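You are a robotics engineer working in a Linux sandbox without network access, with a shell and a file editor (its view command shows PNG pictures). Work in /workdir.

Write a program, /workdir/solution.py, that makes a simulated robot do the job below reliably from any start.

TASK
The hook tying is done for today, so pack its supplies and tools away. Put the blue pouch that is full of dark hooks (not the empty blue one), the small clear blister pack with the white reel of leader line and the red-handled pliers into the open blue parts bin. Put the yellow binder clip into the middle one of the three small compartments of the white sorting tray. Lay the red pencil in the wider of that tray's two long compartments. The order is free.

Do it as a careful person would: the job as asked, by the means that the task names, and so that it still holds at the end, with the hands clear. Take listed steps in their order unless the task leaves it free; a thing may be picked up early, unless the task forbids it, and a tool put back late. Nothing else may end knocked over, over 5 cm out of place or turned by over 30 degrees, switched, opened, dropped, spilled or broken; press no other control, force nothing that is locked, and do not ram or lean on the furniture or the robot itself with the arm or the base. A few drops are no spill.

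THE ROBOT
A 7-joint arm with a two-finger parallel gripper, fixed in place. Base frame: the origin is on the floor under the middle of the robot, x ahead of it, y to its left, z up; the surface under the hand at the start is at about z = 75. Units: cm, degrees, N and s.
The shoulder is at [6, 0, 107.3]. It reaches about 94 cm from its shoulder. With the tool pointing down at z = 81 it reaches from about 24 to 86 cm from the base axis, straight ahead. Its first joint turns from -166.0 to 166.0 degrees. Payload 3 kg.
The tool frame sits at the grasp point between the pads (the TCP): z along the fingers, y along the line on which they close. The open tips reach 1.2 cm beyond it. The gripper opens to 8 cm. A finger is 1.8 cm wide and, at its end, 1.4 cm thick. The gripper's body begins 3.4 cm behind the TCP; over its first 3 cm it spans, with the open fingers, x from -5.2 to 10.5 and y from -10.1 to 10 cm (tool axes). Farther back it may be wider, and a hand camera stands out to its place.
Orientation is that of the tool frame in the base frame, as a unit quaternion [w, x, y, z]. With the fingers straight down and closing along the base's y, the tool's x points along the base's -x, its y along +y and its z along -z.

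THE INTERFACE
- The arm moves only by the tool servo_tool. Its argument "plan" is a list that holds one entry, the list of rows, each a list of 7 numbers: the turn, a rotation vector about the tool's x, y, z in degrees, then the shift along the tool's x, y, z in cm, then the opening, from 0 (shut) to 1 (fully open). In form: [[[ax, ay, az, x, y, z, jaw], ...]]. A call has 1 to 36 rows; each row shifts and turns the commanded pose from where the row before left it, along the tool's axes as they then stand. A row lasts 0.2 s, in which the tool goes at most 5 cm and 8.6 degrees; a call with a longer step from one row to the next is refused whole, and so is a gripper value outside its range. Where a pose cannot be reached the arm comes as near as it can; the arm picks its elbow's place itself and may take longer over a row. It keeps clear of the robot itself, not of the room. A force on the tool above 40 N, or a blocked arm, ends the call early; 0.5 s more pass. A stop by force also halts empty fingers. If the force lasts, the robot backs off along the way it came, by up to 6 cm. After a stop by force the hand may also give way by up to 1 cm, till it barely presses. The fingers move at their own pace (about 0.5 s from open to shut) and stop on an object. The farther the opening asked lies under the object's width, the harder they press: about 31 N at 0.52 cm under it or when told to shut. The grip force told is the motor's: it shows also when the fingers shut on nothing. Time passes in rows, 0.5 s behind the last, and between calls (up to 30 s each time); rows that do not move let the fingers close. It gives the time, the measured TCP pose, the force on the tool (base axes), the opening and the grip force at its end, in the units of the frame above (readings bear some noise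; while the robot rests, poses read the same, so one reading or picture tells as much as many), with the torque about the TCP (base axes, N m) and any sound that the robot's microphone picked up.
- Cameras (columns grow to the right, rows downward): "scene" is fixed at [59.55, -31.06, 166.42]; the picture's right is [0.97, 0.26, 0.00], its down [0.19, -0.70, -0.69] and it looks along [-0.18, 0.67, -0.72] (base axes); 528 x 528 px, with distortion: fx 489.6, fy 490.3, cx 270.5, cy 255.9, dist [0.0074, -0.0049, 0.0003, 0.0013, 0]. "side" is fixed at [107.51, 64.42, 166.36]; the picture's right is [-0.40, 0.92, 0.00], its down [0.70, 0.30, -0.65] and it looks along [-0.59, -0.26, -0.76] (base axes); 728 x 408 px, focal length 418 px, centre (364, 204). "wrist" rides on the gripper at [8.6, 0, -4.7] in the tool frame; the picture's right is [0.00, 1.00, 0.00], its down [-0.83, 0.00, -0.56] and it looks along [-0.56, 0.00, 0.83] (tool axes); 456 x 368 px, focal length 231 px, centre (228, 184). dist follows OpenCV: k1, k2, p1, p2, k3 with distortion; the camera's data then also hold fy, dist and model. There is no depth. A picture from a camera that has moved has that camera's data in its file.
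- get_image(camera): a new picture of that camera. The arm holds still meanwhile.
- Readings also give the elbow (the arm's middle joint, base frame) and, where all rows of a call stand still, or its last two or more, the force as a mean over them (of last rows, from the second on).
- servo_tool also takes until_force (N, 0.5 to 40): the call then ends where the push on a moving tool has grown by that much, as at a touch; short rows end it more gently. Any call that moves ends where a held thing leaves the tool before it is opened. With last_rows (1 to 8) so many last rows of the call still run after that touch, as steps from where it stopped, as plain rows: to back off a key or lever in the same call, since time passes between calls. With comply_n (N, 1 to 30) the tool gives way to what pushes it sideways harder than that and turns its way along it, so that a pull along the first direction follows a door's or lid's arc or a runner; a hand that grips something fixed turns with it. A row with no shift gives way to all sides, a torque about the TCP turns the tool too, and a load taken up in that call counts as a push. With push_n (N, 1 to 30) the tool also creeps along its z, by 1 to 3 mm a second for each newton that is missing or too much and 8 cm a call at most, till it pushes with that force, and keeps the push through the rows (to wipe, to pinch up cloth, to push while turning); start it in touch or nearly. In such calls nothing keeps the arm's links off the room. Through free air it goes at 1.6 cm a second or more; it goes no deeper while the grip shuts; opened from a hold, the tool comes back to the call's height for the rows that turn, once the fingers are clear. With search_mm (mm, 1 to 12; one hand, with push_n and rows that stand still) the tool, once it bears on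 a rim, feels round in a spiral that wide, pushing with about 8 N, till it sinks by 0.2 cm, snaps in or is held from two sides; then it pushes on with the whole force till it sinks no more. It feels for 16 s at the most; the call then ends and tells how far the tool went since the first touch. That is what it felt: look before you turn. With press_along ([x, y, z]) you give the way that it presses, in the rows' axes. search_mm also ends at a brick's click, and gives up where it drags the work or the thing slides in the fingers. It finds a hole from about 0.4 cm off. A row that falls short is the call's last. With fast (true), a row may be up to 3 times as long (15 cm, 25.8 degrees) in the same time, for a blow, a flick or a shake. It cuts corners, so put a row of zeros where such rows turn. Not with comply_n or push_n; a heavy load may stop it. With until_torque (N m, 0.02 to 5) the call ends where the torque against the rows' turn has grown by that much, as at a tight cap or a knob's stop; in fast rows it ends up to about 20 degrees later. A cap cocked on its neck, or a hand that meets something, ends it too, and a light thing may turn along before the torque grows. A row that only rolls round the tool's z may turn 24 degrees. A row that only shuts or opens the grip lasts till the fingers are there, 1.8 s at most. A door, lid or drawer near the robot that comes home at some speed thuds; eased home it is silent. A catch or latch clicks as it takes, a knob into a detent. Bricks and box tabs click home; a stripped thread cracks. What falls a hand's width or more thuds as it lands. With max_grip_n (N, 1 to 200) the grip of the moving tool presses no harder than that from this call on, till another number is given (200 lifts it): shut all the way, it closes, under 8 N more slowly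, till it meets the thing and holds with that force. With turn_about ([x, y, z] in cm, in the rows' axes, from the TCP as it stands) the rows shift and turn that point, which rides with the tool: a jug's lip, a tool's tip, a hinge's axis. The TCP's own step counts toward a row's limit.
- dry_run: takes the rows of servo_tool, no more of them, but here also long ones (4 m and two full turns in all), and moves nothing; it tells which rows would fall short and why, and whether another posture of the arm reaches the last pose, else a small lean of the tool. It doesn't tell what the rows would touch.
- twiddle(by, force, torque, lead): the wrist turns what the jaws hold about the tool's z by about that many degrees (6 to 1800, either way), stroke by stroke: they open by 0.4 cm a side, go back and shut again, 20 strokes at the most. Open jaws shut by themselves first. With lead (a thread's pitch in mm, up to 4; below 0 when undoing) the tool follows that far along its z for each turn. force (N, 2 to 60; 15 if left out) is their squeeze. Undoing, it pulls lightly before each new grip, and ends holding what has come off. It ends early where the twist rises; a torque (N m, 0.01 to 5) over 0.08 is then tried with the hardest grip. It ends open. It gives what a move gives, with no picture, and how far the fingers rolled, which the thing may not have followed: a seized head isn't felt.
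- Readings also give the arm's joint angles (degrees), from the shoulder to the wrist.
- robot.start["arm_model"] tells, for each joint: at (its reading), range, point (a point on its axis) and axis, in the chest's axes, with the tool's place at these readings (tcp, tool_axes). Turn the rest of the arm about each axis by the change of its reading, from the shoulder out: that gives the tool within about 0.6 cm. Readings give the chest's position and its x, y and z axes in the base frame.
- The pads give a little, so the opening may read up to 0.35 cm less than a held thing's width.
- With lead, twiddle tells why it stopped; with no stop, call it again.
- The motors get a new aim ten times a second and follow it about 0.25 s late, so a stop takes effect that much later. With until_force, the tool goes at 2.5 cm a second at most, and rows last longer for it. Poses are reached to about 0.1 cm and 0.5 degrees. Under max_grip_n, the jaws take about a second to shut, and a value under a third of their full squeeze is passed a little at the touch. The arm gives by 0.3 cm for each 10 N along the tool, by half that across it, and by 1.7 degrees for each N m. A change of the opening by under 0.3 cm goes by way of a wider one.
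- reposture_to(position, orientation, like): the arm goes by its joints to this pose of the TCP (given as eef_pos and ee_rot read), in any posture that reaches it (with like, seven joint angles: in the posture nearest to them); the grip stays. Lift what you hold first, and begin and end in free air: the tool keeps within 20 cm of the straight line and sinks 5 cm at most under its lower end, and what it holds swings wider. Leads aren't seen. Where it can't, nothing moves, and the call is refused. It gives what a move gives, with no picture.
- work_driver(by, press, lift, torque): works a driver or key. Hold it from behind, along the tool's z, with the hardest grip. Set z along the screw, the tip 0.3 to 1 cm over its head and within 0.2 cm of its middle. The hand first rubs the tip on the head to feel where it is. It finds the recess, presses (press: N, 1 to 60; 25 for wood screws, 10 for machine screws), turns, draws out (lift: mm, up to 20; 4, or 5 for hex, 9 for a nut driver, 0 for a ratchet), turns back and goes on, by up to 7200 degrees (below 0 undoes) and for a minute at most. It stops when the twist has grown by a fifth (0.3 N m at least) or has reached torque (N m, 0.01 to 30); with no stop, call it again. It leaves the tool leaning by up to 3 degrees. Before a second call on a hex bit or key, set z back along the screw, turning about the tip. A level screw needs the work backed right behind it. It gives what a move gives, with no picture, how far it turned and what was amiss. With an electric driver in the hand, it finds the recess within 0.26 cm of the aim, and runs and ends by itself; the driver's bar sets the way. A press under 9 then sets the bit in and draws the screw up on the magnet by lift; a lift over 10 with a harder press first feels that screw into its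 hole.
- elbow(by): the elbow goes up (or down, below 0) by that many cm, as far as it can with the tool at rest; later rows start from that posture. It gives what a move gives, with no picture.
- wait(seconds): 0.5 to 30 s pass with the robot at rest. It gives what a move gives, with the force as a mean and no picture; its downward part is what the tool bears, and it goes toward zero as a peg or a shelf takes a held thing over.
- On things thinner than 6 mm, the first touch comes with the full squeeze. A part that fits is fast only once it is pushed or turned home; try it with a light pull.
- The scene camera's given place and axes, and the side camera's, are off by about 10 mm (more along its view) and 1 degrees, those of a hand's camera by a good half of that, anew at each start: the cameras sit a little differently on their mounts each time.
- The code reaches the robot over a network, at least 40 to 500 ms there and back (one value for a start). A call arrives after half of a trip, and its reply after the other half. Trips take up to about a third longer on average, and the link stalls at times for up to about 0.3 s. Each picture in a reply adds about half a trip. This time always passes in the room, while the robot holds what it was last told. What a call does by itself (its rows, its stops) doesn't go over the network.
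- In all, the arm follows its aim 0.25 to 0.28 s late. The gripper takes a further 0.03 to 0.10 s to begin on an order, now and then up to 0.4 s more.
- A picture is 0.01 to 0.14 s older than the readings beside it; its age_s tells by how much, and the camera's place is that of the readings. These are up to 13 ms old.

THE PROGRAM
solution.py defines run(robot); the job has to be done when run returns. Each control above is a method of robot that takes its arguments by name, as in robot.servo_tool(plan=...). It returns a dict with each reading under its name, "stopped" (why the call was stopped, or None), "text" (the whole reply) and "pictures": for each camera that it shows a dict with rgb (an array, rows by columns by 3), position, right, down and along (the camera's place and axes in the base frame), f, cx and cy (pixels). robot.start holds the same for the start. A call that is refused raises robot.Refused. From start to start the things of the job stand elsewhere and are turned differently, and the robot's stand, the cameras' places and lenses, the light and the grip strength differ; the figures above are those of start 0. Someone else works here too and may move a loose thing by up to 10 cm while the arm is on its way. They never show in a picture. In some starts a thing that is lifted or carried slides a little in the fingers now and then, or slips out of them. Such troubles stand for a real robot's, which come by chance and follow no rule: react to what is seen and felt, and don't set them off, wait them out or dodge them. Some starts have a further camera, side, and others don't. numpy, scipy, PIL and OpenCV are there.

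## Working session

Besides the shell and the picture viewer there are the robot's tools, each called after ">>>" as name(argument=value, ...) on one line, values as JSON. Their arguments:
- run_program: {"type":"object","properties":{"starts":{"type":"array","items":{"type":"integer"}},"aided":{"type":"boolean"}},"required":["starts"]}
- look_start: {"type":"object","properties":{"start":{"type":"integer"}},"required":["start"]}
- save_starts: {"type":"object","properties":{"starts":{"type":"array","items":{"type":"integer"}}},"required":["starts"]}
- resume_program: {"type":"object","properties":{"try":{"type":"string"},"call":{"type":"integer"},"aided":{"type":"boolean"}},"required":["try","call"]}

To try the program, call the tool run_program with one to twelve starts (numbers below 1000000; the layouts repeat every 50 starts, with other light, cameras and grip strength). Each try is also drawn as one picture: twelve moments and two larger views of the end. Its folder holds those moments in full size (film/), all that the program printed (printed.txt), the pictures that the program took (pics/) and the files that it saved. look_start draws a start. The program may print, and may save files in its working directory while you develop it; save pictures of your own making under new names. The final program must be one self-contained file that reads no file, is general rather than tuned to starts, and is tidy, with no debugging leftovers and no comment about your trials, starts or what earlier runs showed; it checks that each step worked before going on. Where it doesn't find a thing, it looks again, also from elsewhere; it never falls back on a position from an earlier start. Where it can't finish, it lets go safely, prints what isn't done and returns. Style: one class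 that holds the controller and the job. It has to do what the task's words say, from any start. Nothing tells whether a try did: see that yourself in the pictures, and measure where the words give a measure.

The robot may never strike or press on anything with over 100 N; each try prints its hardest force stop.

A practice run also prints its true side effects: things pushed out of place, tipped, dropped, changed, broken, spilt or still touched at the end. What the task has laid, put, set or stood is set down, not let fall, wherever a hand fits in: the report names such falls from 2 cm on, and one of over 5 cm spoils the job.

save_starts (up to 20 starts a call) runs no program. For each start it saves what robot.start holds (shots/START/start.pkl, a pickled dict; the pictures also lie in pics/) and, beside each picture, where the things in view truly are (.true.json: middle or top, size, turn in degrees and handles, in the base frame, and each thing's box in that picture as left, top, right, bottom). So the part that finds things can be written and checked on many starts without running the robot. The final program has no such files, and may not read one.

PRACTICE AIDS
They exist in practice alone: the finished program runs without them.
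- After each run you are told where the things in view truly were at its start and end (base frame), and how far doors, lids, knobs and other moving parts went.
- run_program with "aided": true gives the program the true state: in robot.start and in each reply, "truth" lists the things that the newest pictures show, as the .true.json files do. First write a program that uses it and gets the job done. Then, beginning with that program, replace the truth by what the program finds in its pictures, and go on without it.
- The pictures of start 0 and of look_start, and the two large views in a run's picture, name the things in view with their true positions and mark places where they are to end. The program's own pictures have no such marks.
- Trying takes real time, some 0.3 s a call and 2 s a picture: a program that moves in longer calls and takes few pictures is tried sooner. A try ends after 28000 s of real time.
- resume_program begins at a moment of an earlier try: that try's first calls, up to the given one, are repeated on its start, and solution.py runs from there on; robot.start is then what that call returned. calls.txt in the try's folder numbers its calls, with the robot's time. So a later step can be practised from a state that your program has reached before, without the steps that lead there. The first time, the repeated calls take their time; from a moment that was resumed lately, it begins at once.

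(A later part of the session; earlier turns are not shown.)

View /workdir/dev/a.png

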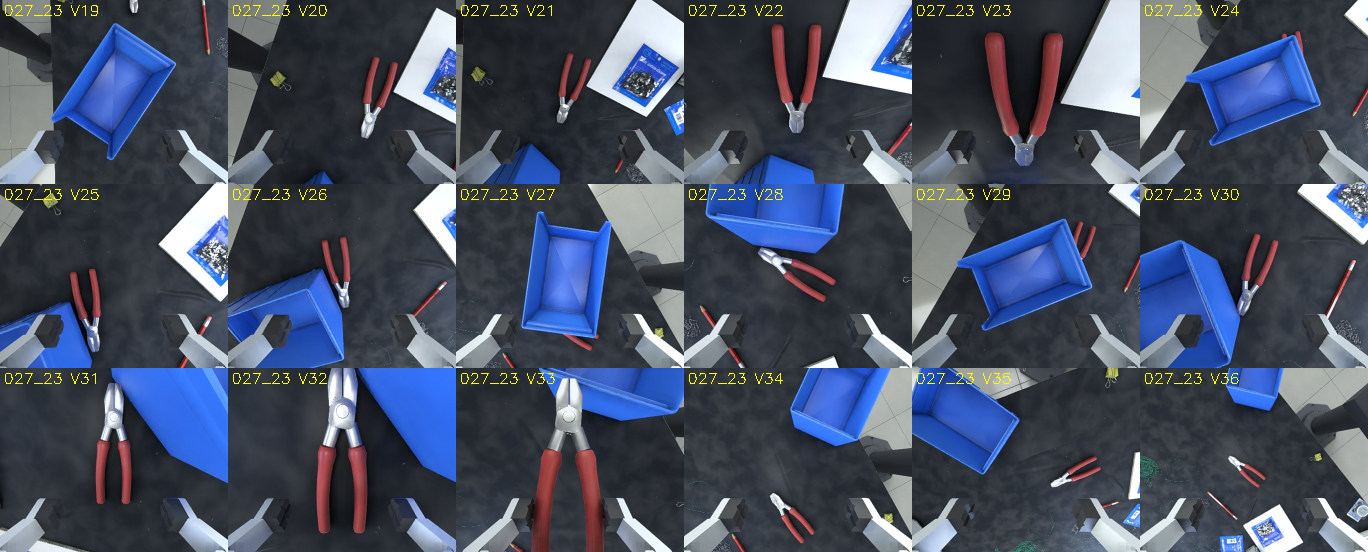

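```bash
cd /workdir; awk '/> pick\(pencil,<-6 h180 t45/{f=1} f&&n<14{print; n++}' /tmp/t23.txt | cut -c1-110; grep -B3 "> pick(pencil,<-6 h180 t45" /tmp/t23.txt | cut -c1-110 | head -3; grep "match(tray" /tmp/t23.txt | tail -22 | head -12 | cut -c1-100;  awk '/> drag_free\(clip/{n++} n>=1&&n<=2' /tmp/t23.txt | grep -v "find\|> choose_grip\|elbow\|choose_grip\|choose_place" | cut -c1-110 | head -24; grep "match(pack" /tmp/t23.txt | cut -c1-100
```

```text
> pick(pencil,<-6 h180 t45 p0 r0>)
 #386 t761 p[53.73, 24.26, 85.16] g4.40 F[0.2, 0.2, -0.1] 
 #388 t763 p[53.57, 24.2, 79.49] g4.40 F[0.6, 0.8, 0.0] 
 #390 t766 p[53.63, 24.19, 77.0] g4.40 F[0.1, -1.0, 1.0] 
 #391 t768 p[53.66, 24.2, 76.24] g4.40 F[-0.3, -0.7, 1.5] 
 #392 t769 p[53.66, 24.2, 76.24] g4.40 F[-0.5, 0.3, 1.8] 
 #393 t771 p[53.66, 24.21, 76.27] g0.54 F[0.6, 0.2, 1.9] ['heard: thud']
 #394 t772 p[53.58, 24.2, 78.2] g0.54 F[0.0, -0.5, 0.1] 
> deliver(pencil,<-6 h180 t45 p0 r0>)
 choose_place(pencil,<-6 h180 t45 p0 r0>) = ([53.41 51.57 79.77],R)
 #395 t778 p[53.65, 51.7, 84.56] g0.53 F[0.0, 0.0, 0.6] 
 elbow #396 t779 p[53.61, 51.78, 84.61] g0.53 F[-0.8, 0.2, -0.5] ['out of reach, approached as far as the arm 
! deliver RuntimeError('the tray did not stay in place')
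> recover(pencil)
> choose_grip(pencil)
 choose_place(pencil,<-6 h180 t45 p0 r0>) = ([53.41 51.57 79.77],R)
choose_grip = <-6 h180 t45 p0 r0>
 match(tray,V126,[75.69 6.61 75. 84. ],14) = (0.00,[76.51 6.12 74.12 81.07])
 match(tray,V127,[75.69 6.61 75. 84. ],14) = (0.00,[75.81 6.24 74.26 81.23])
 match(tray,V128,[32.49 19.21 75. 98. ],14) = (0.00,[27.19 32.25 75. 92.14])
 match(tray,V129,[32.49 19.21 75. 98. ],14) = (0.00,[ 22.02 26.81 75. 180.1 ])
 match(tray,V130,[ 30.39 -25.83 75. 161. ],14) = (0.00,[ 22.2 -31.42 75. 179.92])
 match(tray,V131,[ 30.39 -25.83 75. 161. ],14) = (0.00,[ 30.62 -17.78 75. 351.06])
 match(tray,V166,[ 49.78 46.71 74.97 253.27],14) = (0.00,[38.38 52.11 75. 91. ])
 match(tray,V167,[ 49.78 46.71 74.97 253.27],14) = (0.00,[35.98 44.91 75. 91. ])
 match(tray,V174,[75.69 6.61 75. 84. ],14) = (0.00,[76.49 6.09 74.11 81.05])
 match(tray,V175,[75.69 6.61 75. 84. ],14) = (0.00,[ 75.8 6.24 74.24 261.16])
 match(tray,V176,[32.49 19.21 75. 98. ],14) = (0.00,[27.42 33.21 75. 90.12])
 match(tray,V177,[32.49 19.21 75. 98. ],14) = (0.00,[26.42 21.94 75. 90.12])
> drag_free(clip)
 choose_drag(clip) = ([50.99 28.85 76.38],R,[-2.49 -4.33 0. ])
 #297 t567 p[51.14, 29.02, 85.29] g0.01 F[-0.7, -0.7, 0.3] 
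 #298 t569 p[51.11, 28.99, 79.52] g0.01 F[-0.2, -0.4, 0.7] 
 #299 t572 p[51.15, 28.95, 77.69] g0.01 F[-1.1, 0.1, 0.3] TOUCH
 #300 t574 p[51.09, 28.96, 77.61] g0.01 F[-0.7, -0.5, 2.4] 
 #301 t579 p[48.51, 24.69, 77.46] g0.01 F[-0.8, -0.1, -0.7] 
 #302 t580 p[48.46, 24.71, 79.48] g0.01 F[-0.1, -0.6, 0.1] 
> recover(clip)
 #303 t582 p[48.46, 24.71, 79.48] g0.62 F[-0.6, -0.4, 0.3] 
 #304 t584 p[48.49, 24.77, 85.45] g0.62 F[-0.3, 0.5, 0.1] 
 #305 t586 p[54.29, 47.01, 95.27] g7.98 F[0.5, 0.5, -0.7] 
 match(tray,V97,[ 49.75 46.74 74.97 253.3 ],14) = (1.00,[ 49.74 46.72 74.95 253.27])
 #307 t589 p[54.37, 27.68, 92.35] g7.98 F[0.3, 0.1, 0.2] 
 match(clip,V98,[ 49.94 27.46 75. 345.08],14) = (0.99,[ 51.3 29.54 75. 343.44])
> drag_free(clip)
 choose_drag(clip) = ([51.07 28.78 76.38],R,[-2.62 -4.26 0. ])
 #309 t593 p[51.01, 29.06, 85.37] g0.02 F[0.5, -0.7, 0.6] 
 #310 t595 p[51.03, 29.04, 79.65] g0.02 F[1.3, -0.6, -0.6] 
 #311 t598 p[50.99, 29.02, 77.58] g0.02 F[-0.5, -0.7, -0.6] TOUCH
 #312 t600 p[51.02, 29.02, 77.54] g0.02 F[-1.5, -1.2, 3.8] 
 #313 t604 p[48.48, 24.79, 77.43] g0.02 F[-1.2, 0.4, 0.1] 
 #314 t606 p[48.53, 24.73, 79.41] g0.02 F[0.0, -0.6, 0.8] 
> recover(clip)
 match(pack,V50,[ 42.36 25.58 75. 105. ],14) = (0.79,[ 42.32 25.61 75. 105.86])
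 match(pack,V54,[ 40.54 -21.89 74.97 105.9 ],14) = (0.58,[ 40.8 -25.24 75. 171.13])
 match(pack,V55,[ 40.54 -21.89 74.97 105.9 ],14) = (0.62,[ 41.04 -24.72 75. 171.38])
 match(pack,V56,[ 40.54 -21.89 74.97 105.9 ],14) = (0.58,[ 40.77 -25.25 75. 171.1 ])
 match(pack,V57,[ 40.54 -21.89 74.97 105.9 ],14) = (0.63,[ 41.02 -24.72 75. 171.38])
 match(pack,V64,[ 40.19 -25.28 75. 175. ],14) = (0.58,[ 40.86 -25.06 75. 171.44])
 match(pack,V65,[ 40.19 -25.28 75. 175. ],14) = (0.61,[ 40.98 -24.54 75. 171.1 ])
 match(pack,V66,[ 40.19 -25.28 75. 175. ],14) = (0.58,[ 40.79 -25.03 75. 171.4 ])
 match(pack,V67,[ 40.19 -25.28 75. 175. ],14) = (0.61,[ 41.04 -24.52 75. 171.11])
 match(pack,V68,[ 78.86 51.33 75. 105. ],14) = (0.52,[78.98 49.02 75. 45.41])
 match(pack,V69,[ 78.86 51.33 75. 105. ],14) = (0.53,[78.92 49.4 75. 57.24])
 match(pack,V70,[ 78.86 51.33 75. 105. ],14) = (0.52,[77.96 49.94 75. 49.13])
 match(pack,V71,[ 78.86 51.33 75. 105. ],14) = (0.53,[78.93 49.36 75. 57. ])
 match(pack,V72,[ 90.9 23.48 75. 175. ],14) = (0.60,[82.99 16.13 75. 80.95])
 match(pack,V73,[82.99 16.13 75. 80.95],14) = (0.51,[73.26 17.82 75. 81.17])
 match(pack,V74,[73.26 17.82 75. 81.17],14) = (0.52,[ 71.99 16.56 75. 170.94])
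 match(pack,V75,[73.26 17.82 75. 81.17],14) = (0.52,[73.55 17.76 75. 81.33])
 match(pack,V132,[ 40.54 -21.89 74.97 105.9 ],14) = (0.58,[ 40.74 -25.24 75. 171.2 ])
 match(pack,V133,[ 40.54 -21.89 74.97 105.9 ],14) = (0.62,[ 41.04 -24.71 75. 171.3 ])
 match(pack,V134,[ 40.54 -21.89 74.97 105.9 ],14) = (0.58,[ 40.82 -25.27 75. 171.4 ])
 match(pack,V135,[ 40.54 -21.89 74.97 105.9 ],14) = (0.62,[ 41.03 -24.72 75. 171.36])
 match(pack,V136,[ 40.19 -25.28 75. 175. ],14) = (0.58,[ 40.78 -25.02 75. 171.29])
 match(pack,V137,[ 40.19 -25.28 75. 175. ],14) = (0.61,[ 40.92 -24.5 75. 171.22])
 match(pack,V138,[ 40.19 -25.28 75. 175. ],14) = (0.58,[ 40.79 -25.05 75. 171.19])
 match(pack,V139,[ 40.19 -25.28 75. 175. ],14) = (0.60,[ 41.01 -24.52 75. 171.27])
 match(pack,V140,[ 90.9 23.23 75. 175. ],14) = (0.54,[83.01 16.17 75. 81.07])
 match(pack,V141,[83.01 16.17 75. 81.07],14) = (0.51,[73.37 17.7 75. 81.24])
 match(pack,V142,[73.37 17.7 75. 81.24],14) = (0.52,[73.58 17.65 75. 81.14])
 match(pack,V143,[73.37 17.7 75. 81.24],14) = (0.52,[73.6 17.75 75. 81.24])
 match(pack,V144,[78.86 51.08 75. 98. ],14) = (0.53,[78.05 49.96 75. 42.25])
 match(pack,V145,[78.86 51.08 75. 98. ],14) = (0.52,[78.86 49.3 75. 51.27])
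 match(pack,V146,[78.86 51.08 75. 98. ],14) = (0.53,[77.96 50. 75. 48.33])
 match(pack,V147,[78.86 51.08 75. 98. ],14) = (0.53,[78.88 49.35 75. 56.06])
 match(pack,V154,[ 90.9 23.23 75. 175. ],14) = (0.55,[83.02 16.11 75. 81.05])
 match(pack,V155,[83.02 16.11 75. 81.05],14) = (0.51,[ 71.84 16.6 75. 170.96])
 match(pack,V156,[ 71.84 16.6 75. 170.96],14) = (0.52,[ 72.02 16.54 75. 171.01])
 match(pack,V157,[ 71.84 16.6 75. 170.96],14) = (0.53,[71.36 3.28 75. 81.16])
 match(pack,V158,[78.86 51.08 75. 98. ],14) = (0.52,[78.96 48.99 75. 45.19])
 match(pack,V159,[78.86 51.08 75. 98. ],14) = (0.52,[79.03 49.42 75. 58.7 ])
 match(pack,V160,[78.86 51.08 75. 98. ],14) = (0.52,[78.93 48.99 75. 42.03])
 match(pack,V161,[78.86 51.08 75. 98. ],14) = (0.52,[78.82 49.31 75. 49.13])
```

```bash
cd /workdir; ls; ls dev; wc -l dev/main.py; sed -n 1,330p dev/main.py
```

```text
__pycache__
dev
pics
runs
shots
solution.py
start0
a.png
b.png
base.py
binviews.py
build.sh
c.png
data.py
e1.py
e10.py
e11.py
e12.py
e13.py
e14.py
e15.py
e16.py
e17.py
e2.py
e3.py
e4.py
e5.py
e6.py
e7.py
e8.py
e9.py
ed.py
ends.py
main.py
main_v1.py
main_v2.py
main_v3.py
main_v4.py
mont.py
mounts.pkl
o1.txt
o2.txt
off.py
old
p.out
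show.py
slips.py
sv.py
sv2.py
t0.py
t1.py
t10.py
t11.py
t12.py
t13.py
t14.py
t15.py
t16.py
t17.py
t18.py
t19.py
t2.py
t20.py
t21.py
t3.py
t4.py
t5.py
t6.py
t7.py
t8.py
t9.py
tb.sh
tr.sh
trailer.py
truth.py
v0.py
x1.py
x2.py
x3.py
x4.py
x5.py
x6.py
x8.py
1110 dev/main.py
"""Packs the hook-tying things away: pliers, line pack and hook pouch into the blue bin,
the binder clip and the pencil into their compartments of the sorting tray.

Lengths are in cm and angles in degrees, in the robot's base frame. The pose of a thing is
(x, y, z of what it rests on, yaw). Things are found by matching simple shape models to
the pictures; grips and places are chosen by trying the hand's shape against what stands around.
"""
import functools
import itertools
from types import SimpleNamespace

import cv2
import numpy as np
from scipy import fft
from scipy.optimize import least_squares, minimize
from scipy.spatial.transform import Rotation

TABLE = 75.0
SHOULDER = np.array([6.0, 0.0, 107.3])
DOWN = np.diag([-1.0, 1.0, -1.0])
CAMERA_AT = np.array([8.6, 0.0, -4.7])
CAMERA_TILT = 34.0
FULL_GAP = 8.0
TIP = 1.23
HOVER = 9.0
ATTEMPTS = 6
REACH = 71.0
WRIST_UNDERSIDE = np.array([(x, y, -6.0) for x in np.linspace(-5, 5, 8) for y in np.linspace(-5, 5, 8)])
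RED, YELLOW, BLUE, FILM, LIGHT, PALE, SOLID, GREY, THIN, HOOKS, UNSEEN = range(11)

# What the hand must keep clear of, as blocks (x0, x1, y0, y1, height) in each thing's own frame.
BLOCKS = {
    'bin': [(-7.5, -6.8, -11.8, 11.8, 12.5), (6.8, 7.5, -11.8, 11.8, 12.5),
            (-7.5, 7.5, 10.0, 11.8, 12.5), (-7.5, 7.5, -11.8, -11.0, 6.9),
            (-7.5, 7.5, -11.8, 11.8, 0.4)],
    'tray': [(-13.0, 13.0, -8.5, -7.4, 3.5), (-13.0, 13.0, 7.4, 8.5, 3.5),
             (-13.0, -11.8, -8.5, 8.5, 3.5), (11.8, 13.0, -8.5, 8.5, 3.5),
             (-13.0, 13.0, -0.25, 0.2, 3.2), (-13.0, 13.0, 3.95, 4.4, 3.2),
             (-4.1, -3.65, -8.5, 0.0, 3.2), (3.65, 4.1, -8.5, 0.0, 3.2),
             (-13.0, 13.0, -8.5, 8.5, 0.4)],
    'pliers': [(-8.6, 1.6, -2.7, 2.7, 1.6), (1.6, 8.6, -1.3, 1.3, 1.4)],
    'pack': [(-3.1, 3.1, -4.4, 4.4, 1.9)],
    'pouch': [(-6.0, 6.0, -6.0, 6.0, 2.2)],
    'empty pouch': [(-6.0, 6.0, -6.0, 6.0, 0.2)],
    'clip': [(-1.1, 3.4, -1.25, 1.25, 2.0)],
    'pencil': [(-8.6, 8.6, -0.4, 0.4, 0.8)],
}

# Where each thing goes: the container, and the compartment as (x0, x1, y0, y1) in its frame.
BIN_INSIDE = (-6.8, 6.8, -11.0, 11.0)
GOALS = {
    'pliers': ('bin', BIN_INSIDE),
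    'pack': ('bin', BIN_INSIDE),
    'pouch': ('bin', BIN_INSIDE),
    'clip': ('tray', (-3.65, 3.65, -7.4, -0.25)),
    'pencil': ('tray', (-11.8, 11.8, 0.2, 3.95)),
}

# For each thing: the finger gaps that mean it is held, and how far to open to let it go.
HOLDS = {'pliers': ((3.8, 6.4), 1.2), 'pack': ((5.0, 6.6), 1.0), 'pouch': ((0.12, 5.0), 4.0),
         'clip': ((1.0, 3.3), 0.6), 'pencil': ((0.4, 1.2), 1.2)}
# How far over the table the fingertips shut, and how hard (N).
CLEARANCE = {'pliers': 0.25, 'pack': 0.2, 'pouch': 0.0, 'clip': 0.2, 'pencil': 0.06}
SQUEEZE = {'pouch': 5.0}
# The forces (N) that count as a touch, and with which the fingertips press on a thing.
TOUCH = 3.0
PRESS = 4.0
# Where the shut fingertips go to shift each thing: on top of it, or beside it.
TOP_SPOTS = {'pliers': [(4.0, 0)],
             'pack': list(itertools.product((-2, 0, 2), (-2, 0, 2))),
             'pouch': list(itertools.product((-3, 0, 3), (-3, 0, 3))),
             'clip': list(itertools.product((0,), (-0.8, 0, 0.8))),
             'pencil': list(itertools.product((-6, -3, 0, 3, 6), (-0.5, 0, 0.5)))}
SIDE_SPOTS = {'pliers': [(-5.5, 4.4), (-2.5, 4.3), (0.5, 4.0), (3.8, 3.0), (6.5, 2.7)],
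              'pencil': [(x, 2.1) for x in (-6, -3, 0, 3, 6)]}
# The match above which a close view surely shows the thing, and what else could pass for it.
SURE = {'bin': 0.7, 'tray': 0.8, 'pliers': 0.62, 'pack': 0.68, 'pouch': 0.55, 'clip': 0.55, 'pencil': 0.5}
LOOKALIKES = {'pencil': ('pliers', 'bin'), 'pouch': ('empty pouch',), 'empty pouch': ('pouch', 'bin')}
# The pliers may lie open: each handle swung out by one of these angles about the pivot.
SWINGS = (0, 4, 8, 12, 16, 20)
PIVOT = 4.6
HANDLE_LINE = ((-8.6, -5.0, -1.5, 1.6), (2.05, 2.02, 1.75, 1.3))
HANDLE_RADIUS = 0.77
# What shows a thing in the bin: a colour class, in a patch of at least this width and area.
SIGNS = {'pliers': (RED, 0.6, 6), 'pack': (PALE, 3.0, 7), 'pouch': (HOOKS, 1.8, 6)}


def spin(axis, angle):
    """Rotation matrix about the x (0), y (1) or z (2) axis."""
    c, s = np.cos(np.radians(angle)), np.sin(np.radians(angle))
    i, j = (axis + 1) % 3, (axis + 2) % 3
    m = np.eye(3)
    m[i, i], m[i, j], m[j, i], m[j, j] = c, -s, s, c
    return m


def to_base(points, pose):
    return np.asarray(points, float) @ spin(2, pose[3]).T + pose[:3]


def to_local(points, pose):
    return (np.asarray(points, float) - pose[:3]) @ spin(2, pose[3])


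def lattice(x0, x1, y0, y1, z0, z1, step):
    """Points that fill a box, its faces included."""
    axes = [np.linspace(a, b, int(np.ceil(abs(b - a) / step)) + 1)
            for a, b in ((x0, x1), (y0, y1), (z0, z1))]
    return np.stack(np.meshgrid(*axes), -1).reshape(-1, 3)


def ramp(value, low, high):
    return np.clip((value - low) / (high - low), 0.0, 1.0)


def bearing(point):
    return np.degrees(np.arctan2(point[1] - SHOULDER[1], point[0] - SHOULDER[0]))


def polar(radius, angle, z):
    return np.array([*(SHOULDER + spin(2, angle)[:, 0] * radius)[:2], z])


def wrap(angle):
    return (angle + 180.0) % 360.0 - 180.0


class Packer:
    """The arm's controller and the job. A step that doesn't work raises RuntimeError."""

    def __init__(self, robot):
        self.robot = robot
        self.read(robot.start)
        self.aim = (self.pos, self.rot)
        self.jaw = FULL_GAP
        self.load = np.empty((0, 3))
        self.covered = None
        self.mount = np.zeros(6)
        self.swing = 0
        self.crumpled = False
        self.body = self.body_points()
        self.where = {}
        self.tall = []
        self.overview = []
        self.close_view = None
        self.taken_from = None
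        self.tried = {name: [] for name in GOALS}
        self.packed = set()
        self.troubles = (RuntimeError, robot.Refused)

    # ------------------------------------------------------------------ the arm

    def read(self, reply):
        w, x, y, z = reply['ee_rot']
        self.pos = np.array(reply['eef_pos'], float)
        self.rot = Rotation.from_quat([x, y, z, w]).as_matrix()
        self.gap = reply['finger_gap']
        self.joints = reply['joint angles']

    @staticmethod
    def hand(yaw, pitch=0.0, roll=0.0):
        """Tool axes with the fingers down; the camera is on the side away from yaw, and pitch raises it."""
        return spin(2, yaw) @ DOWN @ spin(1, pitch) @ spin(0, roll)

    @staticmethod
    def state_of(pos, rot):
        """A tool pose as (x, y, z, lean about x, lean about y, yaw), the yaw within the wrist's range."""
        axis = np.cross((0, 0, -1.0), rot[:, 2])
        lean = axis * np.arccos(np.clip(-rot[2, 2], -1, 1)) / max(np.linalg.norm(axis), 1e-9)
        level = Rotation.from_rotvec(-lean).as_matrix() @ rot @ DOWN
        middle = bearing(pos) + 45
        yaw = middle + wrap(np.degrees(np.arctan2(level[1, 0], level[0, 0])) - middle)
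        return np.array([*pos, *np.degrees(lean[:2]), yaw])

    def pose_of(self, state):
        lean = Rotation.from_rotvec((*state[3:5], 0), degrees=True).as_matrix()
        return state[:3], lean @ self.hand(state[5])

    @staticmethod
    def posture(pos, rot):
        """How the arm stands, elbow up, for a tool pose: the wrist's centre, its distance from the
        shoulder, the upper arm's lean and the angles of the last two joints."""
        down = rot[:, 2]
        flange = pos - 20.7 * down
        forearm = flange - SHOULDER
        for _ in range(3):
            back = (forearm @ down) * down - forearm
            back /= max(np.linalg.norm(back), 1e-6)
            wrist = flange + 8.8 * back
            out = wrist - SHOULDER
            span, level = np.linalg.norm(out), np.hypot(out[0], out[1])
            slope = np.arctan2(out[2], level)
            upper = slope + np.arccos(np.clip((span ** 2 - 477.8) / (65.32 * span), -1, 1))
            lower = slope - np.arccos(np.clip((span ** 2 + 477.8) / (78.6 * span), -1, 1)) - 0.21
            forearm = np.array([*(out[:2] * np.cos(lower) / level), np.sin(lower)])
        bend = np.degrees(np.arccos(np.clip(forearm @ down, -1, 1))) * np.sign(back @ (SHOULDER - flange))
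        return SimpleNamespace(wrist=wrist, span=span, lean=75.4 - np.degrees(upper), bend=bend,
                               roll=-np.degrees(np.arctan2(back @ rot[:, 1], back @ rot[:, 0])))

    def spare_reach(self, pos, rot):
        return REACH - self.posture(pos, rot).span

    def reachable(self, pos, rot):
        arm = self.posture(pos, rot)
        turn = bearing(pos) - self.state_of(pos, rot)[5]
        return (26 < arm.span <= REACH and arm.bend > 12 and -195 < turn < 105
                and -195 < turn + wrap(arm.roll - turn) < 105)

    def follow(self, states, speed=22.0, **options):
        """Moves through some states, easing in and out. With until_force, tells if it met something."""
        states = np.vstack([self.state_of(*self.aim), *states])
        steps = np.diff(states, axis=0)
        effort = np.maximum(np.linalg.norm(steps[:, :3], axis=1) / (0.2 * speed),
                            np.linalg.norm(steps[:, 3:], axis=1) / 7.0) + 1e-6
        count = int(np.ceil(effort.sum())) + 2
        pace = np.minimum(3, np.minimum(np.arange(count) + 1, count - np.arange(count)))
        marks = np.cumsum(pace) / pace.sum() * effort.sum()
        path = np.array([np.interp(marks, np.r_[0, np.cumsum(effort)], column) for column in states.T]).T
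        for first in range(0, count, 36):
            poses = [self.aim] + [self.pose_of(state) for state in path[first:first + 36]]
            rows = [[*Rotation.from_matrix(r0.T @ r1).as_rotvec(degrees=True).tolist(),
                     *(r0.T @ (p1 - p0)).tolist(), float(self.jaw / FULL_GAP)]
                    for (p0, r0), (p1, r1) in zip(poses, poses[1:])]
            reply = self.robot.servo_tool(plan=[rows], **options)
            self.read(reply)
            self.aim = poses[-1]
            touched = 'as much as was asked' in (reply['stopped'] or '')
            if touched:
                self.aim = (np.array([*self.aim[0][:2], self.pos[2]]), self.aim[1])
            turn_error = Rotation.from_matrix(self.rot.T @ self.aim[1]).magnitude()
            error = max(np.linalg.norm(self.pos - self.aim[0]), 20 * turn_error)
            if error > 0.45:
                self.aim = (self.pos, self.rot)
            if touched:
                return True
            if reply['stopped'] or error > 1.5:
                raise RuntimeError(reply['stopped'] or 'the arm fell short')
        return False

    def move(self, pos, rot=None, **options):
        return self.follow([self.state_of(pos, self.aim[1] if rot is None else rot)], **options)

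    def rise(self, height, speed=8.0, **options):
        return self.move(self.aim[0] + (0, 0, height), speed=speed, **options)

    def set_jaw(self, opening, rows=3, **options):
        """Opens or shuts the fingers; if they catch on the table, it lifts them a little and goes on."""
        self.jaw = min(opening, FULL_GAP)
        plan = [[[0, 0, 0, 0, 0, 0, float(self.jaw / FULL_GAP)]] * rows]
        for _ in range(3):
            reply = self.robot.servo_tool(plan=plan, **options)
            self.read(reply)
            if not reply['stopped']:
                break
            self.aim = (self.pos, self.rot)
            self.rise(0.08)

    def press(self):
        """Lets the fingertips bear lightly on what lies under them."""
        pos, rot = self.aim
        self.set_jaw(self.jaw, 6, push_n=PRESS, press_along=(-rot[2]).tolist())
        self.aim = (np.array([*pos[:2], self.pos[2] - 0.02 * PRESS]), rot)

    # ------------------------------------------------------------------ keeping clear

    @staticmethod
    def finger_points(opening):
        """Points on each of the two fingers, in the tool's frame."""
        sections = ((TIP, 1.34), (-0.6, 1.34), (-1.0, 1.62), (-1.4, 1.9), (-1.8, 2.17),
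                    (-2.2, 2.44), (-3.4, 2.44))
        finger = np.vstack([lattice(-0.9, 0.9, opening / 2, opening / 2 + thick, z, z, 0.95)
                            for z, thick in sections])
        return finger, finger * (1, -1, 1)

    @staticmethod
    def body_points():
        """Points on the underside of the gripper's body, camera and flange, in the tool's frame."""
        plates = [(-1.8, 1.8, -10.2, 10.2, -3.4), (-2.4, 2.4, -10.2, 10.2, -8.0),
                  (-5.3, -2.9, -1.7, 1.7, -4.3), (-5.3, -2.9, -1.7, 1.7, -8.0),
                  (7.4, 10.8, -1.5, 1.5, -5.0), (3.1, 10.8, -1.5, 1.5, -7.0),
                  (-4.3, 4.3, -8.8, 4.3, -10.6), (-4.5, 4.5, -4.5, 4.5, -17.0)]
        return np.vstack([lattice(x0, x1, y0, y1, z, z, 1.3) for x0, x1, y0, y1, z in plates])

    def obstacles(self, skip=None):
        """All known blocks, as rows of (x, y, z, yaw, x0, x1, y0, y1, height)."""
        rows = [(*pose, *block) for name, pose in self.where.items()
                if name != skip and name not in self.packed for block in BLOCKS[name]]
        return np.array(rows + [(*pose, *block) for pose, block in self.tall]).reshape(-1, 9)

    @staticmethod
    def ground(points, blocks, margin):
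        """The height of what stands under some points, or within a margin beside them."""
        c, s = np.cos(np.radians(blocks[:, 3])), np.sin(np.radians(blocks[:, 3]))
        dx, dy = points[:, :1] - blocks[:, 0], points[:, 1:2] - blocks[:, 1]
        x, y = c * dx + s * dy, c * dy - s * dx
        over = ((x > blocks[:, 4] - margin) & (x < blocks[:, 5] + margin)
                & (y > blocks[:, 6] - margin) & (y < blocks[:, 7] + margin))
        return np.where(over, blocks[:, 2] + blocks[:, 8], TABLE).max(1, initial=TABLE)

    def lowest(self, pos, rot, points, blocks, margin):
        """How low the TCP can come down at a place before the wrist or some points of the tool land."""
        wrist = self.posture(pos, rot).wrist + WRIST_UNDERSIDE
        points = np.vstack([points @ rot.T + pos, wrist])
        return pos[2] + (self.ground(points, blocks, margin) - points[:, 2]).max()

    def travel(self, pos, rot, skip=None):
        """Goes to a pose, rising on the way as far as the hand and its load need."""
        start, goal = self.state_of(*self.aim), self.state_of(pos, rot)
        count = int(max(np.linalg.norm((goal - start)[:2]) / 2, np.abs(goal - start)[3:].max() / 8)) + 2
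        path = np.linspace(start, goal, count)
        points = np.vstack([self.body, *self.finger_points(max(self.jaw, self.gap)), self.load])
        blocks = self.obstacles(skip)
        for state in path:
            at, axes = self.pose_of(state)
            while self.spare_reach(at, axes) < 0:
                at[:2] -= spin(2, bearing(at))[:2, 0] * 0.5
            over_table = TABLE + 4.5 - (points @ axes[2]).min()
            state[2] = max(state[2], over_table, self.lowest(at, axes, points, blocks, 2.5) + 2.0)
        height = np.minimum(np.maximum.accumulate(path[:, 2]), np.maximum.accumulate(path[::-1, 2])[::-1])
        padded = np.pad(height, 1, 'edge')
        path[:, 2] = np.maximum(padded[:-2], np.maximum(height, padded[2:]))
        self.follow([*path, goal], speed=15.0 if len(self.load) else 22.0)
        if abs(self.joints[2]) > 25:
            self.read(self.robot.elbow(by=20))

    def look_at(self, point, distance, tilt=CAMERA_TILT, yaw=None):
        """Takes a picture of a point; with the full tilt the camera looks straight down."""
        now = self.state_of(*self.aim)[5] if yaw is None else yaw
        options = []
        for heading, pitch in itertools.product(now + np.arange(-180, 180, 10), {tilt, 22, 10, 0}):
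```

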